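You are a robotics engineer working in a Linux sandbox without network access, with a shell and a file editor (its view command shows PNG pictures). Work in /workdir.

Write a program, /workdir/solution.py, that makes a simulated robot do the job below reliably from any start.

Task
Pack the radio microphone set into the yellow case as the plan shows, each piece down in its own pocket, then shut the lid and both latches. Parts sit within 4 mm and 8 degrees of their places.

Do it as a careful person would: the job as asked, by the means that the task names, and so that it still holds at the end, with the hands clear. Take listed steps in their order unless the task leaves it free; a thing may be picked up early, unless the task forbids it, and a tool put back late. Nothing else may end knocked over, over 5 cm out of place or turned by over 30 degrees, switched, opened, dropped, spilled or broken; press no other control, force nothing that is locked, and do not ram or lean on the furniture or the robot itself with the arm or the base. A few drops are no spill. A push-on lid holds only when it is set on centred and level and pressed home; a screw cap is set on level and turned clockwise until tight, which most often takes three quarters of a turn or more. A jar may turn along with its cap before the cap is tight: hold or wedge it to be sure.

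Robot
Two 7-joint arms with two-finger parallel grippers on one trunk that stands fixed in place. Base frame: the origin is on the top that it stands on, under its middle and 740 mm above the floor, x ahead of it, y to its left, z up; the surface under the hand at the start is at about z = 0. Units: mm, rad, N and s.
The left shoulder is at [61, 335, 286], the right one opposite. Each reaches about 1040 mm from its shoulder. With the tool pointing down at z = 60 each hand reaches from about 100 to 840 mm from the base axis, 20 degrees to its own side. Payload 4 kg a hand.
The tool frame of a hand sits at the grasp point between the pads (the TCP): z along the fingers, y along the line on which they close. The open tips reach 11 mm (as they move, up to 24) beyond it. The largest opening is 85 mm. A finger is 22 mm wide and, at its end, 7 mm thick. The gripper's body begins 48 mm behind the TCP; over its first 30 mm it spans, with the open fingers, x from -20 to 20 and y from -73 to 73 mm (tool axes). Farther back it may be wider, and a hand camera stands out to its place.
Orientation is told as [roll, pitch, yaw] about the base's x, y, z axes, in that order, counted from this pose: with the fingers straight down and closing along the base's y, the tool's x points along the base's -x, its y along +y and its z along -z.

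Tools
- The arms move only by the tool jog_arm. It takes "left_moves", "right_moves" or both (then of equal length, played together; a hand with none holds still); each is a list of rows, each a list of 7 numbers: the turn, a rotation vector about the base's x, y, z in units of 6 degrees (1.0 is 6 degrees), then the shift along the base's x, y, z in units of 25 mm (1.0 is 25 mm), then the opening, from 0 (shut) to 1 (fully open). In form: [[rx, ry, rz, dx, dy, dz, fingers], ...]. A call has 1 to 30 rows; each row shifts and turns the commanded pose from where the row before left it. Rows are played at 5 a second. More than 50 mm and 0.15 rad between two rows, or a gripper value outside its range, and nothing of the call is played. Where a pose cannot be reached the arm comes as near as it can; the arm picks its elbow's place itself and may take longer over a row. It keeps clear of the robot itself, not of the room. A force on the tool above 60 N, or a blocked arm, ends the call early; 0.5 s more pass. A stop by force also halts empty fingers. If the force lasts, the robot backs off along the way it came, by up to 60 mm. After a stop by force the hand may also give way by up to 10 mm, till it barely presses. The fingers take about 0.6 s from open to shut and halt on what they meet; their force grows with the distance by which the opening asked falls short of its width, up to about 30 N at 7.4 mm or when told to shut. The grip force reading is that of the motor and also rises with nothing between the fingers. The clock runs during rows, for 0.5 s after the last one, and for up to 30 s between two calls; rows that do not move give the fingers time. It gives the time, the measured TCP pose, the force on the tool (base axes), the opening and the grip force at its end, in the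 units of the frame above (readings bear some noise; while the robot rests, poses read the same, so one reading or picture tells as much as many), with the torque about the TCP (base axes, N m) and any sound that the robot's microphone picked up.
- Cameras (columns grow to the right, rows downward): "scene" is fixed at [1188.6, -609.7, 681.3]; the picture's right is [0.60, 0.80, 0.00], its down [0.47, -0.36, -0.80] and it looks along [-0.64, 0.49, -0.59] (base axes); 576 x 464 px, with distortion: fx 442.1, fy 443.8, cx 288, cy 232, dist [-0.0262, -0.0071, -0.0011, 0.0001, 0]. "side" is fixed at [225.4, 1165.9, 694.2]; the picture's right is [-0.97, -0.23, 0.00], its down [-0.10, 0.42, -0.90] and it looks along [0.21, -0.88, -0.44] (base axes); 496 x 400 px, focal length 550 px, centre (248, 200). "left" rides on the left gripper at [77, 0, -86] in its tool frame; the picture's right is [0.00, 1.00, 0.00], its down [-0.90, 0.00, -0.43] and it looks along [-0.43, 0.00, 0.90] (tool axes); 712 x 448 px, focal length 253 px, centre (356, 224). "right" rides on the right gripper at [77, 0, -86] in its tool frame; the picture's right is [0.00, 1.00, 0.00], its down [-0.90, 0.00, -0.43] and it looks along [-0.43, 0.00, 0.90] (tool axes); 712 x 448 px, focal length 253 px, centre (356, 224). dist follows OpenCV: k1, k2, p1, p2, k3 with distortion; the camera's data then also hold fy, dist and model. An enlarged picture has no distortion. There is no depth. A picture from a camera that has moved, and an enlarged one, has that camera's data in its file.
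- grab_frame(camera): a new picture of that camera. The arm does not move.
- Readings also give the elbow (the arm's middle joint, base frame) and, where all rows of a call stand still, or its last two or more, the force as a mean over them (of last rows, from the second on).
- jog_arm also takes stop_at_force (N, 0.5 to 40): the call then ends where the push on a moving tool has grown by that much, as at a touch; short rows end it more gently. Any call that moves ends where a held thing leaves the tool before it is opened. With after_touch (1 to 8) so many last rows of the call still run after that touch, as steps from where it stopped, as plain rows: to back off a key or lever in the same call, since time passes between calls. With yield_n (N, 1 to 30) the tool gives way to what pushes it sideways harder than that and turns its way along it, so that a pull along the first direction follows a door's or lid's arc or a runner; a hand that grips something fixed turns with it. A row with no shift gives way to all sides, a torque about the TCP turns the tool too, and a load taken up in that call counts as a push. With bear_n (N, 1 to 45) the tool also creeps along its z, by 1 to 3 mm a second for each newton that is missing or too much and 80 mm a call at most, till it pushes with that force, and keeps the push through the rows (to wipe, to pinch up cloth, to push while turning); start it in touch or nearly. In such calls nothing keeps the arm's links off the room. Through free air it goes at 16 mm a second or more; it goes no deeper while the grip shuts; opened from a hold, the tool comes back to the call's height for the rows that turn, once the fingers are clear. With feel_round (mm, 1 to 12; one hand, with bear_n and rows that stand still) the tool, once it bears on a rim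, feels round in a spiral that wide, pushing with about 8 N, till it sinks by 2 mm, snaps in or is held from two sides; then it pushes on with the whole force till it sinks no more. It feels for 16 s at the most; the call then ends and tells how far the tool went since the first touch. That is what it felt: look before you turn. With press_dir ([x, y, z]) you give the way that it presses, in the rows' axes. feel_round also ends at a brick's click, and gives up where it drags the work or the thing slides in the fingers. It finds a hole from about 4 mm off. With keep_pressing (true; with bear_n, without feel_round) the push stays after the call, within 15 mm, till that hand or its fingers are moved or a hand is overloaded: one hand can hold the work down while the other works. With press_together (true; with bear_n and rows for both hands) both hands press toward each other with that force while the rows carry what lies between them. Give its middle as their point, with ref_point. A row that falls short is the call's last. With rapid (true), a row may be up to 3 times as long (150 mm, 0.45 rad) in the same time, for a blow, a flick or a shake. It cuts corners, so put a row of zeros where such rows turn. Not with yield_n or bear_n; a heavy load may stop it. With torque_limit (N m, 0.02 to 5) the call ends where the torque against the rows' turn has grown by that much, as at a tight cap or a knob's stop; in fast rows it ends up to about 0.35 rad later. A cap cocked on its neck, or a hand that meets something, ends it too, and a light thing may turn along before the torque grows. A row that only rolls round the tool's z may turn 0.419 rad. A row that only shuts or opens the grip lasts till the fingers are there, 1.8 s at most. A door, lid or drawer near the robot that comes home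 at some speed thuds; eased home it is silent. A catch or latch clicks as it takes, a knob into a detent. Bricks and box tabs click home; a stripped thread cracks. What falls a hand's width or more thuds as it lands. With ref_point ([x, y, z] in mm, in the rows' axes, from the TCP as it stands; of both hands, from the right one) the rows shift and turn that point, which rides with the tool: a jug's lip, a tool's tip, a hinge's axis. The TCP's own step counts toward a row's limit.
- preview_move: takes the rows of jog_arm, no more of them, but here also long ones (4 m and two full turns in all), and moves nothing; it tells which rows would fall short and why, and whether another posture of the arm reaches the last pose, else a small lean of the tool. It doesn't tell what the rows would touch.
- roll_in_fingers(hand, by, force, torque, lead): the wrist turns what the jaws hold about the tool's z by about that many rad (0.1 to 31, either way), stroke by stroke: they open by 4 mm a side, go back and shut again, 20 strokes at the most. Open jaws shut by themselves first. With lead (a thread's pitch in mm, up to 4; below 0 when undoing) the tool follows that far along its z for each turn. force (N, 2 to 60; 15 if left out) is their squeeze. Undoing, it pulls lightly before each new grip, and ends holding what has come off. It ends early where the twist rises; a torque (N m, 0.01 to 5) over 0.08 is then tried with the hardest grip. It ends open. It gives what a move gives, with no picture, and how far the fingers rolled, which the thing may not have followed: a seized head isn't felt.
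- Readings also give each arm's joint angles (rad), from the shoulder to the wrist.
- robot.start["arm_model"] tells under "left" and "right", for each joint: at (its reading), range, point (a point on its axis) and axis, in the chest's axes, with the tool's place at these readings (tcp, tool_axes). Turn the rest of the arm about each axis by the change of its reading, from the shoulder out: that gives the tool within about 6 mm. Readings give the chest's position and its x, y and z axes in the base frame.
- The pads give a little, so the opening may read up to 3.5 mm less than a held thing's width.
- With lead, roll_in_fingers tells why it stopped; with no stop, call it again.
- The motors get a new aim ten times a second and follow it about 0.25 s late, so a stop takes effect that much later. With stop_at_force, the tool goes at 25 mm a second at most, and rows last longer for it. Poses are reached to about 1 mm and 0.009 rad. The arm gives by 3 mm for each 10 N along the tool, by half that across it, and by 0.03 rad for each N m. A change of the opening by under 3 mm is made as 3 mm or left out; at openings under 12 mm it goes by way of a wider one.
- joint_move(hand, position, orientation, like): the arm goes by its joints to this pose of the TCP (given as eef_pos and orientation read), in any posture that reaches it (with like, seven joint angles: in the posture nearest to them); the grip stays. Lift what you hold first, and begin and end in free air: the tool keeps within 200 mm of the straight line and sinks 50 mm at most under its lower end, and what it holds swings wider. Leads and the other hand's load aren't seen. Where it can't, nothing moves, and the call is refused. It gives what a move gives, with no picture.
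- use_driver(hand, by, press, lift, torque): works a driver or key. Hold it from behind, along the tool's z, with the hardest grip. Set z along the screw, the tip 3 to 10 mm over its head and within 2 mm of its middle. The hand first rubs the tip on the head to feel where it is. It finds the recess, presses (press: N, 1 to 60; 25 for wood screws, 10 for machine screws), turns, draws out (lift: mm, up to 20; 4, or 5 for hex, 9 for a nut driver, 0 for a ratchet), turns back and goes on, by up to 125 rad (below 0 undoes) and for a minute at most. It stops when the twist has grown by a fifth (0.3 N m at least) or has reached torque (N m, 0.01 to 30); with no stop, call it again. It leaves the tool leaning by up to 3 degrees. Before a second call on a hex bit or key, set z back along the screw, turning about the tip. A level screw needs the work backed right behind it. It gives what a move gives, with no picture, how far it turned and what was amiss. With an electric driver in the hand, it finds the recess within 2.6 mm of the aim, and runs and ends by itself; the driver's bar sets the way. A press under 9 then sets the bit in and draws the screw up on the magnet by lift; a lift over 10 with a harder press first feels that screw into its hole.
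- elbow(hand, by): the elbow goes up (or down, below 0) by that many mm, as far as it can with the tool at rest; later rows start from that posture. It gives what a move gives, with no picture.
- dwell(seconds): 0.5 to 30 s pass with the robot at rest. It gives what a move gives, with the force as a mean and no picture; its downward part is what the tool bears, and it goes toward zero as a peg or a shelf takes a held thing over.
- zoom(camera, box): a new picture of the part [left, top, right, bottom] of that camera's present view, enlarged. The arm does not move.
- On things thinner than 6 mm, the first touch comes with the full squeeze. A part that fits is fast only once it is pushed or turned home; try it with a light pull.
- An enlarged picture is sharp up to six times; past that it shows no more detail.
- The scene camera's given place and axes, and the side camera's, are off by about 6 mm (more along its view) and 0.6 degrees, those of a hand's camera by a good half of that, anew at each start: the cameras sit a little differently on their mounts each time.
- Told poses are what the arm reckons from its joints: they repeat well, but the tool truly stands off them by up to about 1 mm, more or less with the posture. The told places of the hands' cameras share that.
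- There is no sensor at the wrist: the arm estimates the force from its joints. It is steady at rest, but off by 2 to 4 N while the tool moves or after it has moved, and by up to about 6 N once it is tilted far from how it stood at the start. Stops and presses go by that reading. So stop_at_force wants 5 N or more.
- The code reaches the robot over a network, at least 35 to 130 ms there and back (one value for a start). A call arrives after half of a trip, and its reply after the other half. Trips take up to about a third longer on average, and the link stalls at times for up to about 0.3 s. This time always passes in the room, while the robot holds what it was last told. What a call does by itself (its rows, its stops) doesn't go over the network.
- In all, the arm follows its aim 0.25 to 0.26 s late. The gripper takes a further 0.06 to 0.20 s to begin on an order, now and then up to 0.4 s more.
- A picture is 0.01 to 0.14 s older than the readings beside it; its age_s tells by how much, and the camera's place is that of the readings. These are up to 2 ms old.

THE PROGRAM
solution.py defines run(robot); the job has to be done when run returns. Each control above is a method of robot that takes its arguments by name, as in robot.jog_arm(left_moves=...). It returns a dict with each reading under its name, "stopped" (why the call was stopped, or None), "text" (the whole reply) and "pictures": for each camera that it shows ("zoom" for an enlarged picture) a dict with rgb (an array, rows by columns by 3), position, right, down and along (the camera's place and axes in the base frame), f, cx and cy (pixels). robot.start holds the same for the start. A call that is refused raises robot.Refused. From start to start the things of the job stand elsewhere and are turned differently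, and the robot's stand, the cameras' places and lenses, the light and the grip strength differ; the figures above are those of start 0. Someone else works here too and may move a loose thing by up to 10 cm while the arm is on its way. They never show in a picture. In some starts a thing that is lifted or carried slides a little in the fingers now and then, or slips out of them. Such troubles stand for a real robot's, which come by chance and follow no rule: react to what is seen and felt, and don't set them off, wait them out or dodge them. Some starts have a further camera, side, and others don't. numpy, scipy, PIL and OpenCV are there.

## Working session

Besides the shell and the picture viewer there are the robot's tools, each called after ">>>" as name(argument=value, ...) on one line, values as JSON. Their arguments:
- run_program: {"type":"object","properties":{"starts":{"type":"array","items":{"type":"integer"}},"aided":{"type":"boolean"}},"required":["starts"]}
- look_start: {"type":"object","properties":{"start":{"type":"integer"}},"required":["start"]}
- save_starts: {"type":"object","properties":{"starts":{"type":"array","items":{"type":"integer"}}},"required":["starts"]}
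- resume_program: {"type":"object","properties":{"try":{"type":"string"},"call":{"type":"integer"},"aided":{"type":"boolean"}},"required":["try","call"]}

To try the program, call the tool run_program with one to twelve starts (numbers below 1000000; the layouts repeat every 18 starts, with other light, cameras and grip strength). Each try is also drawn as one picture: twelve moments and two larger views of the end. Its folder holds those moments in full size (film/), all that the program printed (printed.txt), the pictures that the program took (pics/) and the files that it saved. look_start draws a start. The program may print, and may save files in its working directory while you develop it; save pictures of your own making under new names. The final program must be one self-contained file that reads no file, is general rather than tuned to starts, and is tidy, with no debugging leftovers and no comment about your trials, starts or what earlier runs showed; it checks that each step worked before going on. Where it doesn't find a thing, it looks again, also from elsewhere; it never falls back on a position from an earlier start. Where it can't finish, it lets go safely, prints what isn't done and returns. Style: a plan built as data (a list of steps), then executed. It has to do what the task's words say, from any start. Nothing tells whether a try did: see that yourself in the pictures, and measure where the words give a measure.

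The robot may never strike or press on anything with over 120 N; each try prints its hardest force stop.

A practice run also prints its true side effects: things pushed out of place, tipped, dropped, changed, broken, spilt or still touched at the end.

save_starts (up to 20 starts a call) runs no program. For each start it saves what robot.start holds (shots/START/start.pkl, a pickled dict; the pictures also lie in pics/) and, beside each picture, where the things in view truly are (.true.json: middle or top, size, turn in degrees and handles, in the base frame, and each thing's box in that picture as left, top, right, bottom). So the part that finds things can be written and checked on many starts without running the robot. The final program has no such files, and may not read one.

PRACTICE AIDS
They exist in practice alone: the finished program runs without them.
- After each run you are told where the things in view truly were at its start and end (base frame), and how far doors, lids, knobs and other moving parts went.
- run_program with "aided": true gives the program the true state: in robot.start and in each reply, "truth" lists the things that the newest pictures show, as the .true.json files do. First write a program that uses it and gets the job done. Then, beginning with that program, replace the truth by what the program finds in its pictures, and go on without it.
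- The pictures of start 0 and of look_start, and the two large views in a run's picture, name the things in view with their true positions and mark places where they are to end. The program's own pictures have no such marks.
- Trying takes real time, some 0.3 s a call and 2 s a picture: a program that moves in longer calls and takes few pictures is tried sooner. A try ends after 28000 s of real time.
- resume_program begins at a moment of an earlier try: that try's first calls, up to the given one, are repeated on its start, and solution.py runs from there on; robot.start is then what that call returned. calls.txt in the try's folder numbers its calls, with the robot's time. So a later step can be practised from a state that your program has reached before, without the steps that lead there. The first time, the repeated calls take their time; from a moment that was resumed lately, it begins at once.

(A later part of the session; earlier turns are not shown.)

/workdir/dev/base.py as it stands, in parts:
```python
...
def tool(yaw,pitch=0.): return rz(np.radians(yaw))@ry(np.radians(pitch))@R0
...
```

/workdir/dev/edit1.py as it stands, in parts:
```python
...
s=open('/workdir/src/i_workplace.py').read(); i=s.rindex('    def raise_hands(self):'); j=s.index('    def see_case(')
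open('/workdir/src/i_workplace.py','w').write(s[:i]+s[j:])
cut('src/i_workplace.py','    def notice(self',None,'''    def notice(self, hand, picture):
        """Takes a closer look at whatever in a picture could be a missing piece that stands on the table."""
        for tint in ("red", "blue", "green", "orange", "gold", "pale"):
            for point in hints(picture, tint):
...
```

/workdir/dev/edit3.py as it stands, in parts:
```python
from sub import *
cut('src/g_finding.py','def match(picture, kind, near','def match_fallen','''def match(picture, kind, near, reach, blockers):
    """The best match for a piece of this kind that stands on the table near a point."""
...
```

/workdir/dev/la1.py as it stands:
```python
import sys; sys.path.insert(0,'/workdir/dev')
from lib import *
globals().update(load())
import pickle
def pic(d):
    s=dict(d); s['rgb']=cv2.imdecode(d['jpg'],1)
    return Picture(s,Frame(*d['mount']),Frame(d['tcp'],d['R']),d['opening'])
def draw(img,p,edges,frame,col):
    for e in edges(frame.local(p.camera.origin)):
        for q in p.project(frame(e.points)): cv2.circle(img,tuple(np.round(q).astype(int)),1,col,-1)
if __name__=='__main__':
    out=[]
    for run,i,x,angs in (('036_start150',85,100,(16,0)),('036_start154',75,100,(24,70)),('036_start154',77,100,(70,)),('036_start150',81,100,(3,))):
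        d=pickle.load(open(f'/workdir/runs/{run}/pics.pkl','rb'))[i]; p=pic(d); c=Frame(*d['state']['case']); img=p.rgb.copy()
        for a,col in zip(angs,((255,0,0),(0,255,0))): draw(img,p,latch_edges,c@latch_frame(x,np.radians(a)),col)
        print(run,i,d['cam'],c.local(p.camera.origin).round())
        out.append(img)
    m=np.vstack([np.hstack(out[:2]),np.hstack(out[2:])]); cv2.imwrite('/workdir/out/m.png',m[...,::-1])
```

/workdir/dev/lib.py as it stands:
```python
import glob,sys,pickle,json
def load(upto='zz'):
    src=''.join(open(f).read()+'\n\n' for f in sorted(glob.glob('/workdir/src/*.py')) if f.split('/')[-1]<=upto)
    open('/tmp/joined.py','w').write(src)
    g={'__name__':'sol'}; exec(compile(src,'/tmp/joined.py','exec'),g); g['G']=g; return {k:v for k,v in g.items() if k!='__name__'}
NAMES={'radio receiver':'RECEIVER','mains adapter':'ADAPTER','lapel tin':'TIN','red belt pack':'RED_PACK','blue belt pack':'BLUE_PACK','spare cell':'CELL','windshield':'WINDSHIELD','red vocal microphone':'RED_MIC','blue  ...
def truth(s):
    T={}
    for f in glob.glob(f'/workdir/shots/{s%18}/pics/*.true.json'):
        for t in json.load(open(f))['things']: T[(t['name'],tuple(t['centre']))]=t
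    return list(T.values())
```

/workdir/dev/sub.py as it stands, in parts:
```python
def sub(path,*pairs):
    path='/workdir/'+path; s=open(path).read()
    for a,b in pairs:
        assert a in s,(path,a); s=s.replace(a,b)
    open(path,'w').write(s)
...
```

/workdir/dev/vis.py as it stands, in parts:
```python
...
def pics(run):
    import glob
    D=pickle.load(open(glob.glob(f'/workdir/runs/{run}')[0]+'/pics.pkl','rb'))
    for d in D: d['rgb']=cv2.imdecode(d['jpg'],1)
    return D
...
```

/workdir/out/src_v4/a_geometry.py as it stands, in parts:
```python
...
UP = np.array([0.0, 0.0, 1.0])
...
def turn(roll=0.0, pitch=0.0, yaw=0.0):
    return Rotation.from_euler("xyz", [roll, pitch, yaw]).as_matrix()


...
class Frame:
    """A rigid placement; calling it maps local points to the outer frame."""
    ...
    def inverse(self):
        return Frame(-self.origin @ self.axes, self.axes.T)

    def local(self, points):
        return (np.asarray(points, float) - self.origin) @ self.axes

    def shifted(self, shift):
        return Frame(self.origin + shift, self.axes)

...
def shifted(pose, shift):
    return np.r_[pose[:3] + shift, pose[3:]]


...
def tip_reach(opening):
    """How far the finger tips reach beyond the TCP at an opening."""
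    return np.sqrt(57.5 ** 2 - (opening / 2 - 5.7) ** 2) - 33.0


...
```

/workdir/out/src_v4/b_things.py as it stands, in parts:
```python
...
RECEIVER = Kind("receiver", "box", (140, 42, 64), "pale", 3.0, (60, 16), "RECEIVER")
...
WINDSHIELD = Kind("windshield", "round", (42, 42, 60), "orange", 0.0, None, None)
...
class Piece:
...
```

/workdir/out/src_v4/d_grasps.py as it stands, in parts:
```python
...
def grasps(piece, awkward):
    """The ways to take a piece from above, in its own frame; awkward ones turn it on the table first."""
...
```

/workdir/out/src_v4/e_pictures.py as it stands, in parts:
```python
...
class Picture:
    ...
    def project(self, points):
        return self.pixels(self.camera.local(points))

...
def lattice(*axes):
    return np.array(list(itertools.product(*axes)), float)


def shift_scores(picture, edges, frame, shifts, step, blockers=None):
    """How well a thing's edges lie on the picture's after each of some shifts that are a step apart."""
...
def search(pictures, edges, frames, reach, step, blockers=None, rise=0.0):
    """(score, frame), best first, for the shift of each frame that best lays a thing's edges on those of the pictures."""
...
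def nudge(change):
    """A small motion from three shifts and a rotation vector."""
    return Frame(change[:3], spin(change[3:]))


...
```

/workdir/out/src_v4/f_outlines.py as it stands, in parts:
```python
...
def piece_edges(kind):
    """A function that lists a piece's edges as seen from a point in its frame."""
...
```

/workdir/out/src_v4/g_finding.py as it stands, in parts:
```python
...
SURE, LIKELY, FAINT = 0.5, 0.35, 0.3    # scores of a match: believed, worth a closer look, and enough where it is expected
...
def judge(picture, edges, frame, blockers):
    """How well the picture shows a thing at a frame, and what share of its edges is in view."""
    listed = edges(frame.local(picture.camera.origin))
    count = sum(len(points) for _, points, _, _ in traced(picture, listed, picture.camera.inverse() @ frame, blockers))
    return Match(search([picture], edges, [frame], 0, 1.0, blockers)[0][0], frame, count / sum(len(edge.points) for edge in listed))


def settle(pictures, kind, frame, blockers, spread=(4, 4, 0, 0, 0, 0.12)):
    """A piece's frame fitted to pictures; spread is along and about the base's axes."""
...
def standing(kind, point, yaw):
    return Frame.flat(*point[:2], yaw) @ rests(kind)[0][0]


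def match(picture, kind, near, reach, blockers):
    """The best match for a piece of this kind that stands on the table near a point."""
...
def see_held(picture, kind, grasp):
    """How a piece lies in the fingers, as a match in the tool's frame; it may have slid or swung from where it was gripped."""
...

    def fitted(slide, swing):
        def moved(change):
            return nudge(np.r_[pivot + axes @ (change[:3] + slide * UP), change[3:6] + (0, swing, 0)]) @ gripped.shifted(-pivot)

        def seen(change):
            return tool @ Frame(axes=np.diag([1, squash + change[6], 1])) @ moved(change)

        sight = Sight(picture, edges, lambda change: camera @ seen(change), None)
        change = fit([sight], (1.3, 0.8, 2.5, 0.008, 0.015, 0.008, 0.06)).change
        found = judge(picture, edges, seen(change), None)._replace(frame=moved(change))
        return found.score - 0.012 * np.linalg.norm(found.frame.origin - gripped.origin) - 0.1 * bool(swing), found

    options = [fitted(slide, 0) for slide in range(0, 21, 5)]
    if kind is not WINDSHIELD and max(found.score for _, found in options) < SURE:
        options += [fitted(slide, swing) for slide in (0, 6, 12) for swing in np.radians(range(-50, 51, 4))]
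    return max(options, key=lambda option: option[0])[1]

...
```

```bash
cd /workdir/dev; cat > la9.py <<'E'
from la1 import *
P=pickle.load(open('/workdir/runs/038_start154/pics.pkl','rb'))
out=[pic(P[i]).rgb for i in (53,54,58,60)]
cv2.imwrite('/workdir/out/m.png',np.vstack([np.hstack(out[:2]),np.hstack(out[2:])])[...,::-1])
E
python la9.py; sed -n '/^31[2-9] /p;/^32[0-6] /p;/^36[4-9] /p;/^39[4-9] /p' ../runs/038_start154/moves.txt | cut -c1-210; grep -n "RECEIVER =" ../src/b_things.py
```

```text
313 532.4 jog_arm right 1 pos [ 511.  -390.3   60.5] err [ 0.1  0.5 -0.6] open 42.1 F [0.7, -2.0, -1.5] {} None ['fingers']
315 535.2 jog_arm right 6 pos [ 510.3 -390.3  135.9] err [-0.6  0.5 -0.2] open 42.1 F [0.6, -0.7, -6.3] {} None ['take']
318 543.0 jog_arm right 30 pos [ 517.6 -233.7  178.2] err [-0.3 -0.5 -0.1] open 42.1 F [1.3, -0.1, -5.0] {} None ['insert']
319 545.9 jog_arm right 12 pos [ 395.2 -208.   164.5] err [-0.3 -0.4 -0.1] open 42.1 F [1.9, -1.4, -4.3] {} None ['insert']
323 549.8 jog_arm right 1 pos [ 397.6 -205.5  164.7] err [-0.5  0.2 -0.1] open 42.1 F [1.7, -0.6, -4.0] {} None ['insert']
325 552.8 jog_arm right 11 pos [ 397.6 -206.2  140.4] err [-0.7 -0.1 27.6] open 42.1 F [0.4, -0.5, -6.2] {'stop_at_force': 8.0} stopped in row 7 (right hand): the force on the tool changed by as much as was ask
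326 553.8 jog_arm right 2 pos [ 397.5 -206.2  165.5] err [-0.3 -0.   1.1] open 42.1 F [1.2, -0.4, -5.1] {} None ['insert']
365 602.2 jog_arm right 1 pos [ 591.9 -357.   162.8] err [-0.2  0.1  0.3] open 42.1 F [0.8, -0.3, -2.3] {} None ['set_down']
367 605.8 jog_arm right 22 pos [ 592.1 -356.3  126.2] err [-0.6  0.  70.6] open 42.1 F [-1.0, 1.0, 0.7] {'stop_at_force': 8.0} stopped in row 10 (right hand): the force on the tool changed by as much as was ask
368 606.9 jog_arm right 3 pos [ 592.  -356.9  162.2] err [-0.6 -0.4 -0.3] open 42.1 F [1.0, 0.2, -3.6] {} None ['set_down']
395 641.9 jog_arm right 30 pos [ 592.8 -356.7  125.8] err [  0.2  -0.2 111. ] open 42.1 F [-1.2, 0.2, 0.8] {'stop_at_force': 8.0} stopped in row 10 (right hand): the force on the tool changed by as much as was 
396 642.8 jog_arm right 1 pos [ 593.  -356.8  126. ] err [ 0.2 -0.1  0.2] open 50.3 F [-0.7, 0.1, 3.1] {} None ['fingers']
398 645.4 jog_arm right 5 pos [ 592.8 -356.9  200.7] err [ 0.  -0.2 -0.1] open 50.3 F [2.5, 0.2, 3.1] {} None ['put_down']
15:RECEIVER = Kind("receiver", "box", (140, 42, 64), "pale", 3.0, (60, 16), "RECEIVER")
```

View /workdir/out/m.png

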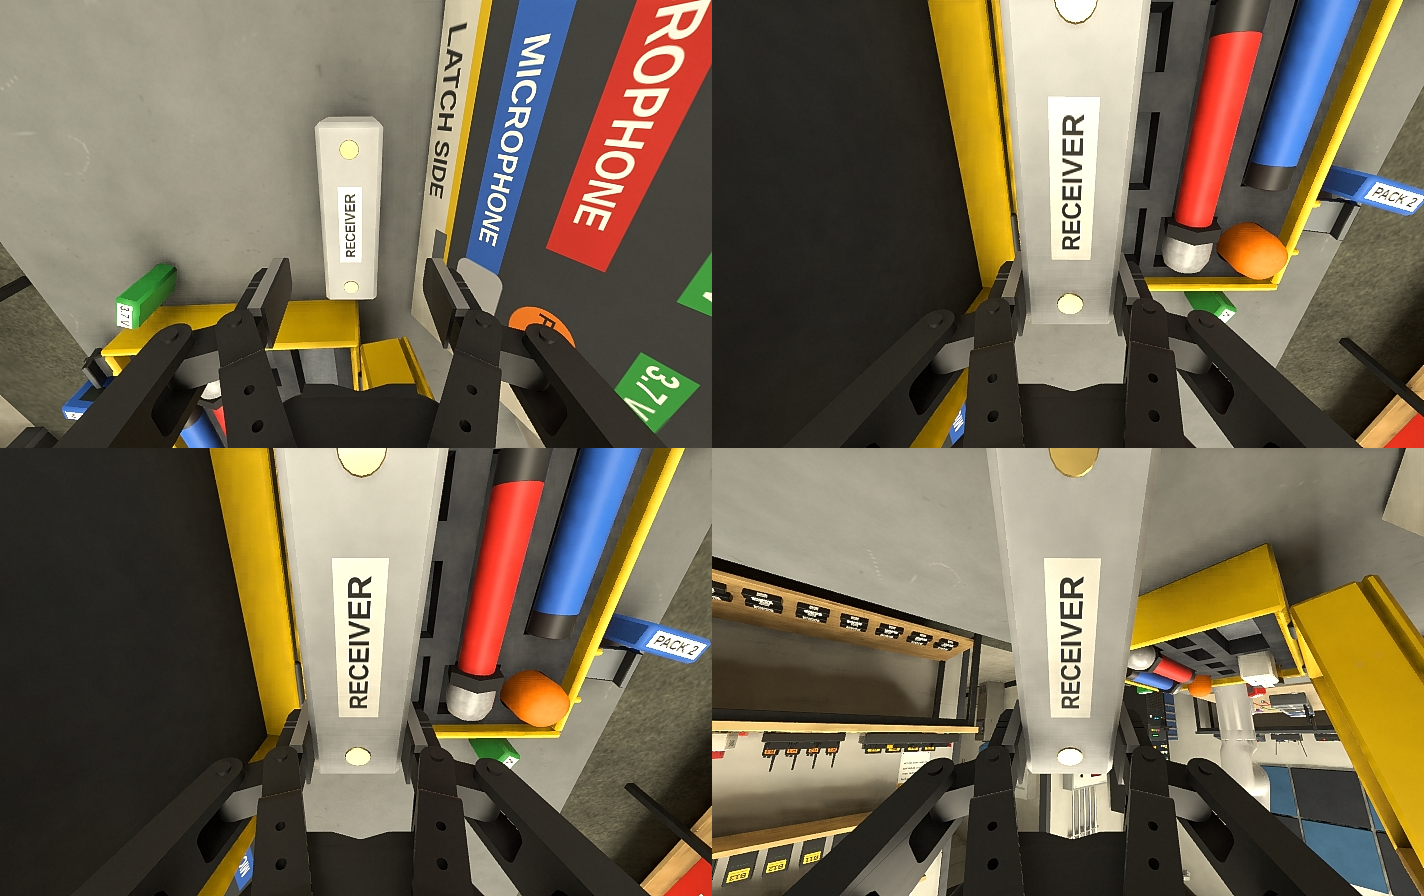

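```bash
cd /workdir/dev; sed -n 60,90p ../src/f_outlines.py; sed -n 1,75p ../src/d_grasps.py; cat > lb1.py <<'E'
from la1 import *
P=pickle.load(open('/workdir/runs/038_start154/pics.pkl','rb'))
e=piece_edges(RECEIVER); out=[]
for i in (54,57,60,70):
    p=pic(P[i]); res=[]
    for yaw in (0,np.pi):
      for sw in range(-70,71,3):
        f=p.tool@Frame((0,0,28),turn(pitch=np.radians(sw))@turn(roll=np.pi)@turn(yaw=yaw))
        sh=lattice(np.arange(-45,46,2.),[-1.5,0,1.5],np.arange(-25,46,2.)); s=shift_scores(p,e,f,sh@p.tool.axes.T,2.)
        res.append((s.max().round(2),sw,sh[s.argmax()].tolist(),f.shifted(sh[s.argmax()]@p.tool.axes.T)))
      break
    res.sort(key=lambda r:-r[0]); print(i,[r[:3] for r in res[:5]])
    img=p.rgb.copy(); draw(img,p,e,res[0][3],(255,0,0)); out.append(img)
cv2.imwrite('/workdir/out/m.png',np.vstack([np.hstack(out[:2]),np.hstack(out[2:])])[...,::-1])
E
python lb1.py
```

```text
    return edges + [only(ring, np.abs(ring.points[:, 1]) > 19), only(tail, tail.points[:, 0] < -85), only(head, head.points[:, 0] > 86)]


def piece_edges(kind):
    """A function that lists a piece's edges as seen from a point in its frame."""
    half = np.array(kind.size) / 2

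    def edges(eye):
        if kind.form == "mic":
            return mic_edges(kind, eye)
        if kind is WINDSHIELD:
            return [silhouette(WINDSHIELD_SHAPE, eye, kind.tint, 1)]
        if kind is TIN:
            body = silhouette(TIN_SHAPE, eye, kind.tint, 1)
            out = [only(body, body.points[:, 2] < 12), loop_edge(circle(0, 0, half[2], 20.3), "light", 0)]
        elif kind.tint == "pale":
            out = [silhouette(bevelled(half, kind.bevel), eye, "light", 0)]
        else:
            out = [silhouette(bevelled(half, kind.bevel), eye, kind.tint, 1)]
        if unit(eye - half * UP)[2] > 0.3:
            if kind.label:
                label = oblong(0, 0, half[2] + 0.2, *kind.label)
                channel, sense = ("light", 1) if kind in (TIN, RECEIVER) else (kind.tint, -1)
                out.append(loop_edge(label, channel, sense, 7.0 if kind is RECEIVER else 3.0))
            if kind is RECEIVER:
                out += [loop_edge(circle(x, 0, half[2] + 0.5, 6, 14), "gold", 1) for x in (-54, 54)]
        return out

    return edges


# ---------------------------------------------------------------- choosing how to take and place a piece

HOVER = 75.0            # how far above its grasp the hand looks at a piece, and how far it lifts it
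CARRY_BOTTOM = 104.0    # the height of a carried piece's underside over the case
LET_GO = 8.0            # how much wider than the piece the fingers open where they set it down
TILTS = np.radians([0, 12, -12, 24, -24, 35, -35, 45, -45])

Grasp = namedtuple("Grasp", "frame width twist cost")   # the closing fingers turn the piece by twist
Target = namedtuple("Target", "frame floor cost")       # the finger tips have to stay above floor
Transfer = namedtuple("Transfer", "hand piece grasp target opening rise")


def grasp_at(centre, heading, tilt, width, below):
    """The tool frame whose pads straddle a point and reach that far below it."""
    axes = turn(pitch=tilt, yaw=heading) @ DOWN
    beyond = (below - 11 * abs(np.sin(tilt))) / np.cos(tilt)
    return Frame(centre - axes[:, 2] * (tip_reach(width) - beyond), axes)


def fallen_grasps(piece):
    """The ways to take a piece however it lies, in its own frame."""
    kind, up = piece.kind, piece.frame.axes[2]
    size = np.array([2 * MIC_RADIUS - 1] * 3 if kind.form == "mic" else kind.size, float)
    if kind.form == "box":
        sides = [(across, width) for across, width in zip(np.eye(3), size) if width <= WIDEST_GRIP]
    else:
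        axis = np.eye(3)[0 if kind.form == "mic" else 2]
        level = unit(np.cross(axis, up + 1e-6))
        sides = [(spin(angle * axis) @ level, size[1]) for angle in np.radians(range(0, 180, 30))]
        sides = [side for side in sides if abs(side[0] @ up) < 0.3] + [(axis, size[2])] * (kind.form == "round")
    found = []
    for (side, width), sign, tilt, short in itertools.product(sides, (1, -1), TILTS, (-6, 2, 10)):
        if abs(side @ up) < 0.72:
            across = sign * side
            along = spin(tilt * across) @ unit(across * (up @ across) - up)
            axes = np.c_[np.cross(across, along), across, along]
            depth = max(short, np.abs(along) @ size / 2 - 42 + short)
            for aside in (0, 12, -12) if piece.turns > 2 else (0,):
                tip = (15.0 * (kind.form == "mic"), 0, 0) + axes @ (aside, 0, -depth)
                cost = (tilt / 0.6) ** 2 + 3 * abs(side @ up) + short / 3 + abs(aside) / 6 + 2 + 5 * (kind is WINDSHIELD and width > size[1])
                found.append(Grasp(Frame(tip - along * tip_reach(width), axes), width, 0.0, cost))
    return found


def grasps(piece, awkward):
    """The ways to take a piece from above, in its own frame; awkward ones turn it on the table first."""
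    if piece.turns:
        return fallen_grasps(piece)
    kind = piece.kind
    length, width, height = kind.size
    twists, rolls = (0,), (0,)
    if kind.form == "mic":
        centre, below, rolls = (15, 0, 0), 6, MIC_ROLLS
        sides = [(heading, 2 * MIC_RADIUS - 1, 0) for heading in (0, 180)]
    elif kind.form == "round":
        centre, below = (0, 0, height / 2 - (23 if kind is WINDSHIELD else 12)), 11
        sides = [(heading, width, 0) for heading in range(0, 360, 30)]
    else:
        centre, below, sides = (0, 0, height / 2 - 13), 13, [(0, width, 0), (180, width, 0)]
        sides += [(90, length, 2.5), (270, length, 2.5)] if length <= WIDEST_GRIP else []
        twists = (20, -20, 35, -35) if awkward else (0,)
    found = []
    for (heading, span, cost), tilt, twist, roll in itertools.product(sides, TILTS, twists, rolls):
        if not (twist and span > width):
            frame = grasp_at(np.array(centre, float), np.radians(heading), tilt, span, below + 3 * abs(tilt) * (kind.form != "mic"))
            found.append(Grasp(Frame(axes=turn(roll)) @ frame, span, np.radians(twist), cost + (tilt / 0.3) ** 2 + abs(twist) / 8))
    return found


def seats(case, pocket, either_way):
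    """The ways a piece fits its pocket: with its print reading as on the plan, or either way."""
    kind, place = pocket.kinds[0], case @ seat(pocket)
    if kind.form == "mic":
        return [Target(place @ Frame(axes=turn(roll)), FOAM_TOP + 1, 0.0) for roll in MIC_ROLLS]
    return [Target(place @ Frame.flat(0, 0, np.radians(angle)), FOAM_TOP + 1, 9.0 * bool(angle and kind.text))
54 [(np.float64(0.7), 29, [-45.0, 0.0, -7.0]), (np.float64(0.7), 32, [-45.0, 0.0, -9.0]), (np.float64(0.67), 35, [-45.0, -1.5, -11.0]), (np.float64(0.61), 50, [-43.0, 1.5, 15.0]), (np.float64(0.61), 53, [-41.0, 1.5, 17.0])]
57 [(np.float64(0.71), 32, [-45.0, 1.5, -7.0]), (np.float64(0.68), 29, [-43.0, 0.0, -7.0]), (np.float64(0.67), 35, [-31.0, 0.0, -19.0]), (np.float64(0.61), 53, [-13.0, 0.0, 1.0]), (np.float64(0.6), 50, [-15.0, 0.0, -1.0])]
60 [(np.float64(0.68), 29, [-45.0, 1.5, -5.0]), (np.float64(0.67), 32, [-45.0, 0.0, -9.0]), (np.float64(0.66), 35, [-45.0, 0.0, -11.0]), (np.float64(0.63), 41, [-31.0, 0.0, 25.0]), (np.float64(0.62), 38, [-45.0, 1.5, -5.0])]
70 [(np.float64(0.84), -1, [-3.0, 0.0, -1.0]), (np.float64(0.78), 2, [-3.0, 0.0, 3.0]), (np.float64(0.71), 29, [-45.0, 0.0, -5.0]), (np.float64(0.71), 59, [9.0, -1.5, 15.0]), (np.float64(0.71), 62, [11.0, -1.5, 17.0])]
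```

View /workdir/out/m.png

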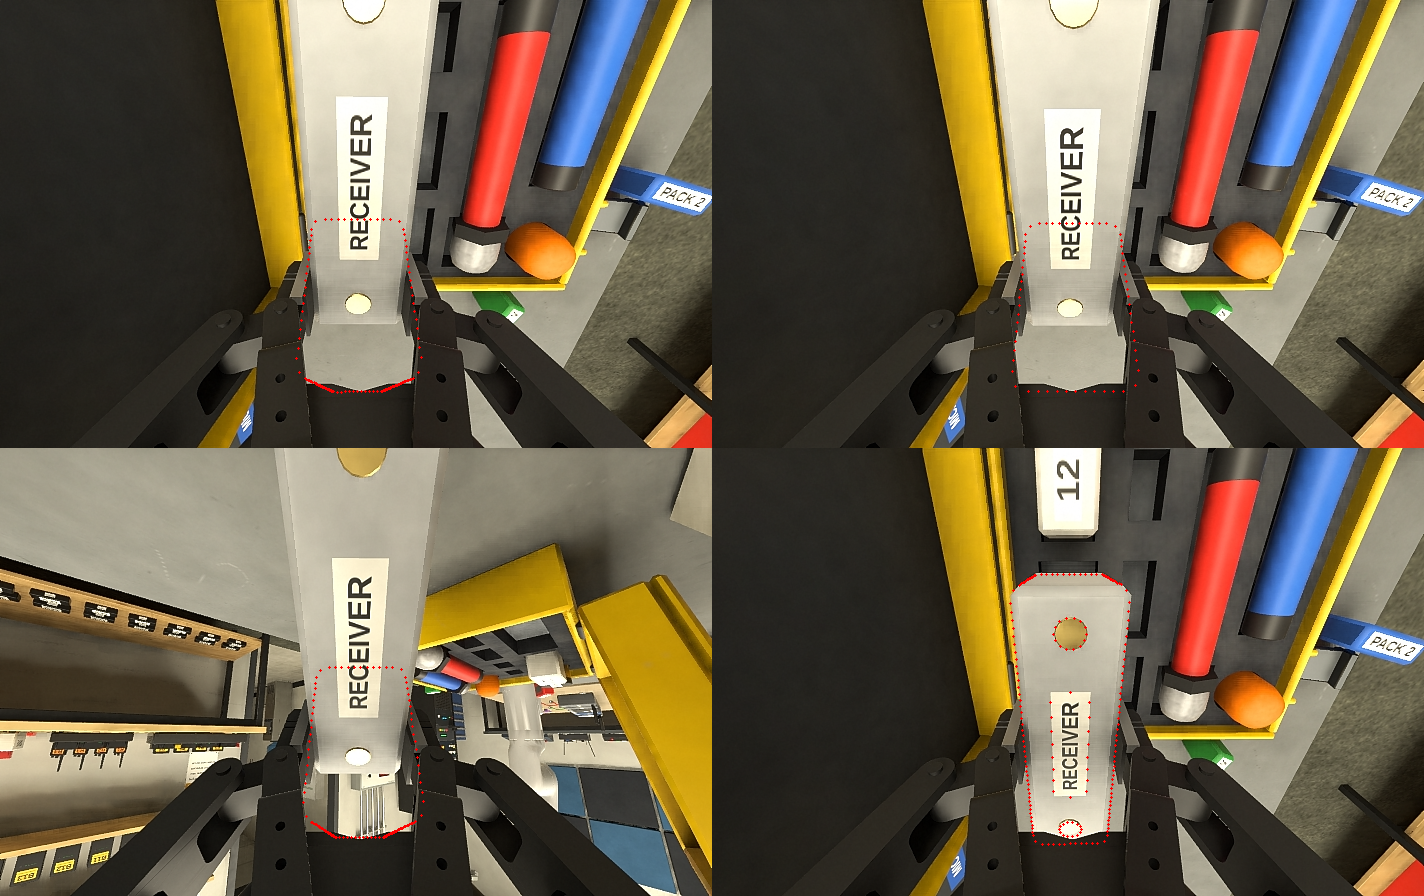

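```bash
cd /workdir/dev; cat > lb2.py <<'E'
from la1 import *
from scipy.optimize import least_squares
P=pickle.load(open('/workdir/runs/038_start154/pics.pkl','rb'))
p=pic(P[54]); e=piece_edges(RECEIVER)
obj=np.array([(30,8,32),(30,-8,32),(-30,-8,32),(-30,8,32),(54,0,32.5),(-54,0,32.5)],float); px=np.array([(336,97),(388,97),(379,260),(340,260),(363,8),(358,303)],float)
def F(v): return p.tool@Frame(v[:3],turn(pitch=v[3])@turn(roll=np.pi))
r=least_squares(lambda v:(p.project(F(v)(obj))-px).ravel(),[0,0,28,0]); print(r.x[:3],np.degrees(r.x[3]),r.cost, judge(p,e,F(r.x),None).score)
g=[g for g in grasps(Piece(RECEIVER,standing(RECEIVER,np.zeros(3),0)),False) if g.cost==0]; print([(x.frame.inverse().origin,x.frame.inverse().axes.round(1)) for x in g], tip_reach(42))
print('pivot in piece',F(r.x).local(p.tool((0,0,tip_reach(42)-8))))
E
python lb2.py
```

```text
[47.70932622  1.13229317 30.93158413] -3.6429019366277573 16.18027305122566 0.34953425410001177
[(array([ 0.       ,  0.       , 28.4270692]), array([[-1.,  0.,  0.],
       [ 0.,  1.,  0.],
       [ 0.,  0., -1.]])), (array([ 0.       ,  0.       , 28.4270692]), array([[ 1., -0.,  0.],
       [-0., -1.,  0.],
       [ 0.,  0., -1.]]))] 22.427069199083583
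pivot in piece [-48.66158694   1.13229317  13.43982061]
```

```bash
cd /workdir/dev; cat > lb3.py <<'E'
from la1 import *
P=pickle.load(open('/workdir/runs/038_start154/pics.pkl','rb')); e=piece_edges(RECEIVER); out=[]
for i in (53,69):
    p=pic(P[i]); f=[Frame(*q[1]) for q in P[i]['state']['pieces'] if q[0]=='receiver'][0]; print(f.origin,np.degrees(f.yaw),p.tool.origin)
    img=p.rgb.copy(); draw(img,p,e,f,(255,0,0))
    g=settle([p],RECEIVER,search([p],e,[f],9,3,None)[0][1],None); print(g.score,g.frame.origin); draw(img,p,e,g.frame,(0,255,0)); out.append(img)
    m=match(p,RECEIVER,f.origin,70,None); print('match',m.score,m.frame.origin,np.degrees(m.frame.yaw))
cv2.imwrite('/workdir/out/m.png',np.hstack(out)[...,::-1])
E
python lb3.py; sed -n '/^30[5-9] /p;/^31[0-5] /p' ../runs/038_start154/moves.txt | cut -c1-170; grep -n "receiver" ../runs/038_start154/log.txt | head -8 | cut -c1-150;  grep -n "receiver" ../runs/036_start154/log.txt | cut -c1-150
```

```text
[ 507.99508045 -393.06105144   32.        ] -47.84077257263403 [ 508.  -393.   134.8]
0.7790556460655675 [ 510.81505435 -390.36742636   32.        ]
match 0.7791071864202839 [ 510.80640961 -390.37177664   32.        ] 132.3194056293257
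[ 593.66750174 -359.75335256   32.        ] -90.54204474748683 [ 594.5 -359.1  135.4]
0.8060655878016761 [ 593.64372446 -358.82259733   32.        ]
match 0.8060737008265421 [ 593.64335709 -358.8238789    32.        ] 89.43988095438102
306 524.3 jog_arm right 15 pos [ 507.9 -392.7  134.2] err [-0.1  0.4 -1.2] open 69.8 F [2.1, -0.5, -1.3] {} None ['take']
309 526.3 jog_arm right 1 pos [ 510.9 -390.   105. ] err [ 0.1  0.4 -1.1] open 69.8 F [-1.7, -0.4, 0.4] {} None ['take']
311 529.7 jog_arm right 9 pos [ 510.4 -389.7   60.1] err [-0.5  1.1 -1. ] open 69.8 F [2.1, -0.9, -0.3] {'stop_at_force': 8.0} None ['feel']
313 532.4 jog_arm right 1 pos [ 511.  -390.3   60.5] err [ 0.1  0.5 -0.6] open 42.1 F [0.7, -2.0, -1.5] {} None ['fingers']
315 535.2 jog_arm right 6 pos [ 510.3 -390.3  135.9] err [-0.6  0.5 -0.2] open 42.1 F [0.6, -0.7, -6.3] {} None ['take']
39:[70 121s] match   #16 receiver 0.52 [ 508. -413.   32.]  
54:[86 161s] match   #25 receiver 0.47 [440. -14.  32.]  
56:[87 161s] match   #26 receiver 0.48 [446. -20.  32.]  
59:[96 192s] match   #28 receiver 0.75 [ 508. -393.   32.]  
135:[305 520s] choose receiver right [ 508. -393.  135.] [ -0.  -0. 132.] w42 twist 0.0 tcost 0 legs 4 
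136:[308 525s] track   #53 receiver 3.9 0.78 shown 1.00  
139:[321 547s] see_held   #54 receiver 0.26 shown 0.67 moved [-0.1 -0.2 -0.7] [0.  0.2 0.1]  sq 41.6 cpu 1.8
142:[331 557s] see_held   #55 receiver 0.24 shown 0.66 moved [-0.1 -0.2 -0.7] [-0.   0.2  0.1]  sq 41.1 cpu 1.5
37:[68 117s] match   #15 receiver 0.47 [ 506. -420.   32.]  
49:[83 154s] match   #23 receiver 0.68 [ 508. -392.   32.]  
125:[293 478s] choose receiver right [ 508. -392.  135.] [ -0.  -0. 132.] w42 twist 0.0 tcost 0 legs 4 
126:[296 483s] track   #48 receiver 2.7 0.78 shown 1.00  
129:[309 504s] see_held   #49 receiver 0.81 shown 0.69 moved [-2.2 -0.2  0.8] [-0.1  0.2  0.5]  sq 41.6 
132:[315 510s] see_held   #50 receiver 0.84 shown 0.70 moved [-2.  -0.1  0.8] [-0.1  0.2  0.5]  sq 41.2 
136:[324 520s] sits   #51 True receiver 0.78 shown 0.90 [-0.5 -0.6 -1. ] seat- 
201:[461 706s] sits   #68 True receiver 0.57 shown 0.62 [-0.3 -0.9 -1. ] seat- 
```

View /workdir/out/m.png

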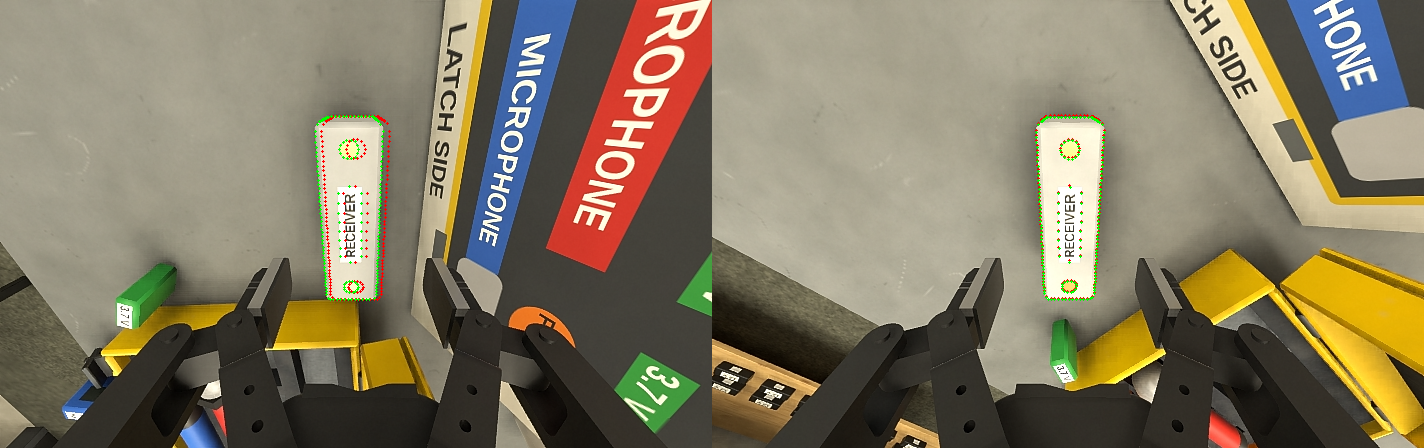

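```bash
cd /workdir/runs; grep "see_held" 02[4-9]*/log.txt 03*/log.txt | awk '{for(i=1;i<=NF;i++) if($i=="shown"){s=$(i-1);break}; if(s<0.56) print}' | cut -c1-170 | grep -v "038_start154" | head -40; echo; grep -h "see_held" 02[4-9]*/log.txt 03*/log.txt | wc -l; python - <<'E'
import glob,re,numpy as np
for f in sorted(glob.glob('0[23]*/log.txt')):
    if f<'024': continue
    for ln in open(f):
        m=re.search(r'see_held +#(\d+) (.*) ([\d.]+) shown .* moved \[(.*?)\] \[(.*?)\]',ln)
        if m and float(m[3])>=.56 and (np.linalg.norm(np.array(m[4].split(),float))>7 or abs(float(m[5].split()[1]))>4): print(f[:12],ln[:140].strip())
E
```

```text
024_start0/log.txt:[236 425s] see_held   #45 windshield 0.06 shown 0.62 moved [ 0.3 -0.1  0.2] [ 0.   0.1 -0. ] err [ 2.   0.3 75.7] 27.7 tilt 0 sq 0 
024_start36/log.txt:[348 536s] see_held   #57 spare cell 0.52 shown 0.50 moved [-0.1  0.4  0.2] [-0.1 -0.1  0.1] err [ 0.4 -1.3  0.5] -0.6 tilt 0 sq 30.0 
024_start47/log.txt:[345 534s] see_held   #58 spare cell 0.26 shown 0.48 moved [-0.2  0.5  5.4] [-0.1  0.   0. ] err [-11.9   7.2  60.8] -11.1 tilt 0 sq 20.9 
024_start48/log.txt:[419 643s] see_held   #65 spare cell 0.53 shown 0.69 moved [ 0.8 -0.1  1.7] [-0.  -0.2  0. ] err [-1.5 -0.1 -1.7] -0.4 tilt 0 sq 37.3 
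024_start52/log.txt:[242 405s] see_held   #41 mains adapter 0.45 shown 0.65 moved [1.5 0.2 1.7] [-0. -1.  0.] err [ 1.6  2.1 58.3] 0.3 tilt 0 sq 3.0 
025_start38/log.txt:[112 201s] see_held   #24 red microphone 0.34 shown 0.57 moved [-2.   0.5  6.7] [ -0.1 -26.    0.5] err [10.6  2.3 97.5] 3.9 tilt 2 sq 35.1 cpu 2.7
025_start38/log.txt:[365 657s] see_held   #56 windshield 0.00 shown 0.69 moved [0. 0. 0.] [0. 0. 0.] err [  0.5 -39.7 153.3] 46.7 tilt 91 sq 0.1 
025_start38/log.txt:[453 816s] see_held   #66 mains adapter 0.40 shown 0.66 moved [-1.9  0.   0.3] [  0.1 -13.7   0. ] err [-2.7  0.6 96. ] 0.1 tilt 0 sq 36.1 
025_start38/log.txt:[568 1022s] see_held   #80 lapel tin 0.31 shown 0.37 moved [-5.8  0.3 -1.1] [  0.  -46.1   0. ] err [-18.9  14.3 113.2] 32.1 tilt 48 sq 36.2 
025_start38/log.txt:[694 1258s] see_held   #94 receiver 0.36 shown 0.55 moved [ 1.  -0.2  0.4] [ 0.   0.  -0.1] err [ 5.9 -5.9 87.8] 1.0 tilt 7 sq 35.4 
025_start38/log.txt:[803 1459s] see_held   #108 spare cell 0.42 shown 0.45 moved [-1.2 -0.6 20. ] [ 0.1 -0.1 -0. ] err [-2.6  0.4 75.5] 0.3 tilt 0 sq 30.2 
025_start38/log.txt:[844 1548s] see_held   #114 spare cell 0.48 shown 0.63 moved [-0.2  0.6  0.2] [-0.1 -0.   0.1] err [-0.7  2.3 -3.4] 0.1 tilt 1 sq 44.6 
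025_start38/log.txt:[923 1680s] see_held   #122 spare cell 0.00 shown 0.45 moved [0. 0. 0.] [0. 0. 0.] err [-25.1 -21.1 101.3] -10.3 tilt 60 sq 36.2 
025_start38/log.txt:[1060 1944s] see_held   #142 red belt pack 0.44 shown 0.47 moved [-1.8  0.4 13.9] [-0.1 -0.   0.1] err [-1.6  2.8 81.5] -1.0 tilt 0 sq 36.3 
025_start38/log.txt:[1219 2230s] see_held   #162 blue belt pack 0.08 shown 0.43 moved [-0.7 -0.8 -0.3] [ 0.2 -0.2 -0.1] err [ 12.6  18.  101.2] -25.4 tilt 30 sq 36.2 
025_start38/log.txt:[1257 2323s] see_held   #168 receiver 0.43 shown 0.84 moved [-0.9 -1.1  1.5] [-0.   0.1  0.1] err [-1.  -2.3 -0. ] -0.3 tilt 0 sq 44.8 
025_start41/log.txt:[112 199s] see_held   #23 red microphone 0.21 shown 0.44 moved [-1.6 -0.9 -3.1] [-0.2 38.1 -0.4] err [ 16.   -0.2 110.5] -1.8 tilt 34 sq 34.5 cpu 2.7
025_start41/log.txt:[224 459s] see_held   #39 windshield 0.06 shown 0.61 moved [ 0.3 -0.   0.3] [0.  0.1 0. ] err [-0.2  0.6 75.1] -134.0 tilt 0 sq 0.1 
025_start41/log.txt:[309 603s] see_held   #49 windshield 0.10 shown 0.56 moved [ 0.3  0.5 -0.1] [-0.1  0.1  0. ] err [4.530e+01 1.000e-01 1.102e+02] -166.2 tilt 82 sq 0 
025_start41/log.txt:[429 811s] see_held   #65 mains adapter 0.21 shown 0.63 moved [ 0.6 -0.4  0.8] [ 0.   0.1 -0. ] err [ 0.6 -1.9 95.3] 0.7 tilt 0 sq 34.1 
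025_start41/log.txt:[544 1018s] see_held   #79 lapel tin 0.29 shown 0.44 moved [-5.1  0.  -0.6] [  0. -34.   0.] err [ -3.8  11.8 112.5] -7.6 tilt 42 sq 33.4 
025_start41/log.txt:[700 1278s] see_held   #100 spare cell 0.12 shown 0.45 moved [-0.3 -0.8 -0. ] [ 0.1 -0.  -0.1] err [-0.5  2.  96.3] 0.2 tilt 0 sq 34.3 
025_start41/log.txt:[841 1512s] see_held   #118 red belt pack 0.02 shown 0.45 moved [ 0.  0. -0.] [0. 0. 0.] err [35.  -3.1 96. ] 17.1 tilt 40 sq 34.4 
025_start41/log.txt:[910 1653s] see_held   #128 red belt pack 0.00 shown 0.45 moved [0. 0. 0.] [0. 0. 0.] err [ -66.  -104.2  128. ] 64.9 tilt 90 sq 34.7 
025_start41/log.txt:[1028 1865s] see_held   #142 blue belt pack 0.00 shown 0.41 moved [0. 0. 0.] [0. 0. 0.] err [-26.4 -14.  113.9] -9.6 tilt 66 sq 32.3 
025_start46/log.txt:[149 284s] see_held   #32 red microphone 0.29 shown 0.56 moved [-1.8 -0.7  6.7] [  0.1 -29.4  -0.3] err [-0.2 -1.9 91.4] 1.0 tilt 11 sq 20.1 cpu 2.9
025_start46/log.txt:[271 529s] see_held   #48 blue microphone 0.35 shown 0.46 moved [ 1.5 -1.2  6.3] [0.1 0.  0.2] err [ 7.  -0.1 81.1] 0.2 tilt 0 sq 21.2 cpu 2.6
025_start46/log.txt:[400 810s] see_held   #64 windshield 0.00 shown 0.64 moved [0. 0. 0.] [0. 0. 0.] err [ 39.6 -15.  153.6] -150.5 tilt 89 sq 0.0 
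025_start46/log.txt:[598 1218s] see_held   #89 windshield 0.02 shown 0.62 moved [-0.2  0.  -0.2] [-0. -0. -0.] err [-18.5 -33.  113.1] 124.1 tilt 49 sq 0 
025_start46/log.txt:[724 1444s] see_held   #105 mains adapter 0.47 shown 0.64 moved [-3.   1.  -0.6] [  0.  -13.9   0.1] err [-3.4  1.8 96.6] -0.8 tilt 0 sq 19.5 
025_start46/log.txt:[841 1679s] see_held   #119 lapel tin 0.52 shown 0.37 moved [-7.3 -0.3  2.4] [ -0. -50.   0.] err [-31.9 -19.3 100. ] -136.9 tilt 90 sq 21.3 
025_start46/log.txt:[886 1801s] see_held   #126 lapel tin 0.44 shown 0.79 moved [1.  0.3 0.7] [ 0.  -0.3  0. ] err [0.2 0.3 0.7] -33.2 tilt 1 sq 26.9 
025_start46/log.txt:[1033 2075s] see_held   #147 spare cell 0.03 shown 0.45 moved [-0.1  0.2 -0. ] [-0. -0.  0.] err [ 34.8 -32.  163.3] 130.2 tilt 90 sq 21.5 
025_start46/log.txt:[1074 2183s] see_held   #153 spare cell 0.52 shown 0.67 moved [-1.8  0.2  2. ] [-0.2  0.9  0.2] err [-1.1 -0.4 -3.6] -0.3 tilt 90 sq 26.6 
025_start46/log.txt:[1196 2396s] see_held   #168 spare cell 0.00 shown 0.45 moved [-0.  0.  0.] [0. 0. 0.] err [ 56.7  41.1 107.4] 111.3 tilt 90 sq 17.6 
025_start46/log.txt:[1270 2584s] see_held   #178 spare cell 0.49 shown 0.50 moved [-1.4 -0.9 -0.7] [ 0.   0.4 -0.2] err [ 0.3 -0.7 -2.3] 179.4 tilt 180 sq 27.1 
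025_start46/log.txt:[1537 3150s] see_held   #213 red belt pack 0.03 shown 0.45 moved [-0.2  0.3 -0. ] [0. 0. 0.] err [ -0.3  73.6 166.6] -49.6 tilt 90 sq 22.2 
025_start46/log.txt:[1659 3415s] see_held   #231 red belt pack 0.00 shown 0.53 moved [0. 0. 0.] [0. 0. 0.] err [ 96.5 -49.8 128.8] -18.8 tilt 88 sq 20.5 
025_start46/log.txt:[1829 3764s] see_held   #253 blue belt pack 0.08 shown 0.41 moved [ 1.2 -0.4  0.8] [ 0.   0.2 -0.1] err [ 0.1 20.4 81.8] -26.5 tilt 36 sq 22.1 
025_start46/log.txt:[1896 3903s] see_held   #263 blue belt pack 0.43 shown 0.46 moved [-0.6  1.6  5.2] [-0.5  0.   0.2] err [ 0.5 -0.1 50.3] -0.1 tilt 0 sq 22.0 

1073
024_start52/ [109 205s] see_held   #25 red microphone 0.78 shown 0.53 moved [1.9 1.1 8. ] [-0.   0.3  0. ] err [ 0.9  0.1 -8.7] -0.0 tilt 15 sq 31.1
024_start52/ [176 308s] see_held   #33 windshield 0.84 shown 0.73 moved [-0.3  0.8 16.7] [-0.6 -0.2 -0. ] err [ 1.6 -0.5 -0. ] -150.4 tilt 1 sq 4.6
024_start52/ [182 315s] see_held   #34 windshield 0.85 shown 0.73 moved [-0.   0.6 15.7] [-0.5 -0.4 -0. ] err [ 1.5 -0.1  0.6] -151.1 tilt 0 sq 3.7
025_start46/ [1370 2817s] see_held   #192 spare cell 0.60 shown 0.43 moved [-4.3 -0.4  6.5] [ 0.1  0.3 -0. ] err [ 2.6 -2.  -8.7] -179.3 tilt 179 sq 26.6
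027_start109 [246 428s] see_held   #41 mains adapter 0.88 shown 0.70 moved [ 1.6 -0.3  8.8] [ 0.2 -0.3 -0.3] err [ 0.8  0.3 -1.7] -0.1 tilt 1 sq 25.6
027_start109 [252 435s] see_held   #42 mains adapter 0.89 shown 0.70 moved [ 1.6 -0.3  9. ] [ 0.2 -0.2 -0.3] err [ 1.1  0.1 -1.4] -0.2 tilt 1 sq 26.0
027_start112 [501 1036s] see_held   #84 mains adapter 0.89 shown 0.72 moved [-0.3  0.9  7.4] [ 0.   1.2 -0. ] err [-0.   1.9 -1. ] 0.4 tilt 2 sq 31.3
027_start112 [507 1042s] see_held   #85 mains adapter 0.89 shown 0.71 moved [-0.1  1.2  7.5] [-0.   1.3 -0. ] err [-0.2  2.1 -0.5] 0.4 tilt 0 sq 30.8
027_start112 [603 1180s] see_held   #97 receiver 0.78 shown 0.85 moved [0.7 1.1 6.9] [ 0.  -0.1 -0.1] err [ 0.7  1.2 -1.3] 0.5 tilt 0 sq 30.9
027_start112 [977 1845s] see_held   #145 windshield 0.87 shown 0.83 moved [ 1.4  1.6 12.9] [ 0.2 -0.7 -0. ] err [-0.5 -1.7 -0.9] 44.7 tilt 1 sq 7.0
027_start112 [982 1848s] see_held   #146 windshield 0.87 shown 0.80 moved [ 1.   1.  13.4] [ 0.3 -0.9 -0. ] err [-1.1 -1.4 -1.3] 45.5 tilt 1 sq 4.8
036_start149 [246 400s] see_held   #43 mains adapter 0.89 shown 0.70 moved [-0.9 -0.2  7.4] [-0.1  0.1  0.1]  sq 29.5
036_start157 [305 530s] see_held   #48 receiver 0.59 shown 0.83 moved [3.  0.7 2.4] [0.1 9.4 0. ]  sq 40.7 cpu 1.6
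038_start162 [307 516s] see_held   #51 spare cell 0.62 shown 0.62 moved [ 0.2 -1.2  7.6] [ 0.  -0.3 -0. ]  sq 41.5
038_start162 [313 523s] see_held   #52 spare cell 0.68 shown 0.61 moved [ 0.1 -1.1  7.6] [-0.1 -0.3  0. ]  sq 42.1
038_start162 [387 637s] see_held   #61 red belt pack 0.90 shown 0.70 moved [-0.1  0.3  7.3] [-0.  -0.2  0.1]  sq 41.9
```

```bash
cd /workdir/dev; python - <<'E'
from sub import *
sub('src/g_finding.py',
('''    def fitted(slide, swing):
        def moved(change):
            return nudge(np.r_[pivot + axes @ (change[:3] + slide * UP), change[3:6] + (0, swing, 0)]) @ gripped.shifted(-pivot)
''','''    def fitted(aside, slide, swing):
        def moved(change):
            return nudge(np.r_[pivot + axes @ (change[:3] + (aside, 0, slide)), change[3:6] + (0, swing, 0)]) @ gripped.shifted(-pivot)
'''),
('''        return found.score - 0.012 * np.linalg.norm(found.frame.origin - gripped.origin) - 0.1 * bool(swing), found

    options = [fitted(slide, 0) for slide in range(0, 21, 5)]
    if kind is not WINDSHIELD and max(found.score for _, found in options) < SURE:
        options += [fitted(slide, swing) for slide in (0, 6, 12) for swing in np.radians(range(-50, 51, 4))]
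''','''        return found.score - 0.012 * min(np.linalg.norm(found.frame.origin - gripped.origin), 20) - 0.1 * bool(swing), found

    options = [fitted(0, slide, 0) for slide in range(0, 21, 5)]
    if kind is not WINDSHIELD and max(found.score for _, found in options) < SURE:
        swung = lattice([0], (0, 6, 12), np.radians(range(-50, 51, 4)))
        off_centre = lattice([aside for aside in range(-65, 66, 5) if 0 < abs(aside) < kind.size[0] / 2], (0, 7), [0])
        options += [option for option in itertools.starmap(fitted, np.r_[swung, off_centre]) if option[1].score > SURE]
'''))
E
cat > lb4.py <<'E'
from la1 import *
import time
P=pickle.load(open('/workdir/runs/038_start154/pics.pkl','rb'))
g=[g for g in grasps(Piece(RECEIVER,standing(RECEIVER,np.zeros(3),0)),False) if g.cost==0][0]
for i in list(range(54,67))+[70]:
    t=time.time(); r=see_held(pic(P[i]),RECEIVER,g); d=r.frame@g.frame
    print(i,round(r.score,2),round(r.shown,2),(r.frame.origin-g.frame.inverse().origin).round(1),np.degrees(Rotation.from_matrix(d.axes).as_rotvec()).round(1),round(time.time()-t,1))
E
python lb4.py
```

```text
54 0.62 0.63 [50.5 -0.  -0.9] [0.1 0.8 0.2] 3.3
55 0.58 0.64 [50.1  0.5 -1.1] [0.1 1.  0.6] 3.2
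56 0.65 0.67 [45.9  0.2  1.7] [0.1 1.6 0.5] 3.3
57 0.57 0.63 [49.6  0.  -0.8] [0.  0.6 0.2] 2.7
58 0.6 0.63 [49.6  0.2 -1. ] [0.  0.7 0.3] 2.9
59 0.22 0.65 [-1.1  0.3 -1.2] [0.  0.3 0. ] 3.1
60 0.22 0.65 [-1.4 -0.5 -1.2] [-0.   0.1 -0.1] 3.1
61 0.22 0.65 [-1.4 -0.5 -1.2] [-0.   0.2 -0.1] 2.7
62 0.22 0.64 [-1.3 -0.6 -1.1] [-0.   0.2 -0.1] 2.6
63 0.22 0.65 [-1.3 -0.3 -1.1] [-0.   0.1 -0.1] 2.7
64 0.22 0.64 [-1.4 -0.3 -1.2] [-0.   0.1 -0.1] 3.6
65 0.22 0.65 [-1.5 -0.3 -1.3] [-0.   0.2  0. ] 2.5
66 0.18 0.68 [-1.  -0.5 -0.8] [-0.   0.2 -0. ] 3.5
70 0.79 0.65 [-2.5 -0.  -0.8] [ 0.  -0.1  0.2] 0.2
```

```bash
cd /workdir/dev; cat > lb5.py <<'E'
from la1 import *
out=[]
for s in (154,165):
    P=pickle.load(open(f'/workdir/runs/038_start{s}/pics.pkl','rb'))
    out.append(pic([d for d in P if d['tag']=='check_pockets'][0]).rgb)
cv2.imwrite('/workdir/out/m.png',np.hstack(out)[...,::-1])
E
python lb5.py; cat endcheck.py; ls ../runs/032_start132 ../runs/032_start132/pics | tail -30
```

```text
import numpy as np,sys
# order: case, receiver, adapter, tin, red pack, blue pack, cell, cell, wind, wind, red mic, blue mic ; x y z yaw
P=[[(-75.2,76,58,0)],[(46.1,76,54,0)],[(120.3,76,52,0)],[(-112.2,22,59,0)],[(-34.1,22,59,0)],*[[(108.3,22,55,0),(42.1,22,55,0)]]*2,*[[(118.2,-30.2,56,None),(-118.2,-84.2,56,None)]]*2,[(-41.1,-30.2,54,180)],[(41.1,-84.2,54,0)]]
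for line in sys.stdin:
    if not line.strip(): continue
    n,*r=line.split('|'); r=[np.array(x.split(),float) for x in r]; c=r[0]; a=np.radians(c[3]); R=np.array([[np.cos(a),np.sin(a)],[-np.sin(a),np.cos(a)]]); d=[];y=[]
    assert len(r)==12
    for v,o in zip(r[1:],P):
        q=np.r_[R@(v[:2]-c[:2]),v[2]]; p=min(o,key=lambda p:np.linalg.norm(q-p[:3])); d.append(np.linalg.norm(q-p[:3])); y.append(0 if p[3] is None else abs((v[3]-c[3]-p[3]+180)%360-180))
    print(n,'worst mm %.1f'%max(d),'worst deg',max(y))
642_right.json
642_right.png
646_right.json
646_right.png
650_zoom.json
650_zoom.png
668_zoom.json
668_zoom.png
708_zoom.json
708_zoom.png
717_left.json
717_left.png
721_zoom.json
721_zoom.png
745_left.json
745_left.png
749_zoom.json
749_zoom.png
769_zoom.json
769_zoom.png
810_zoom.json
810_zoom.png
814_right.json
814_right.png
818_zoom.json
818_zoom.png
822_right.json
822_right.png
826_zoom.json
826_zoom.png
```

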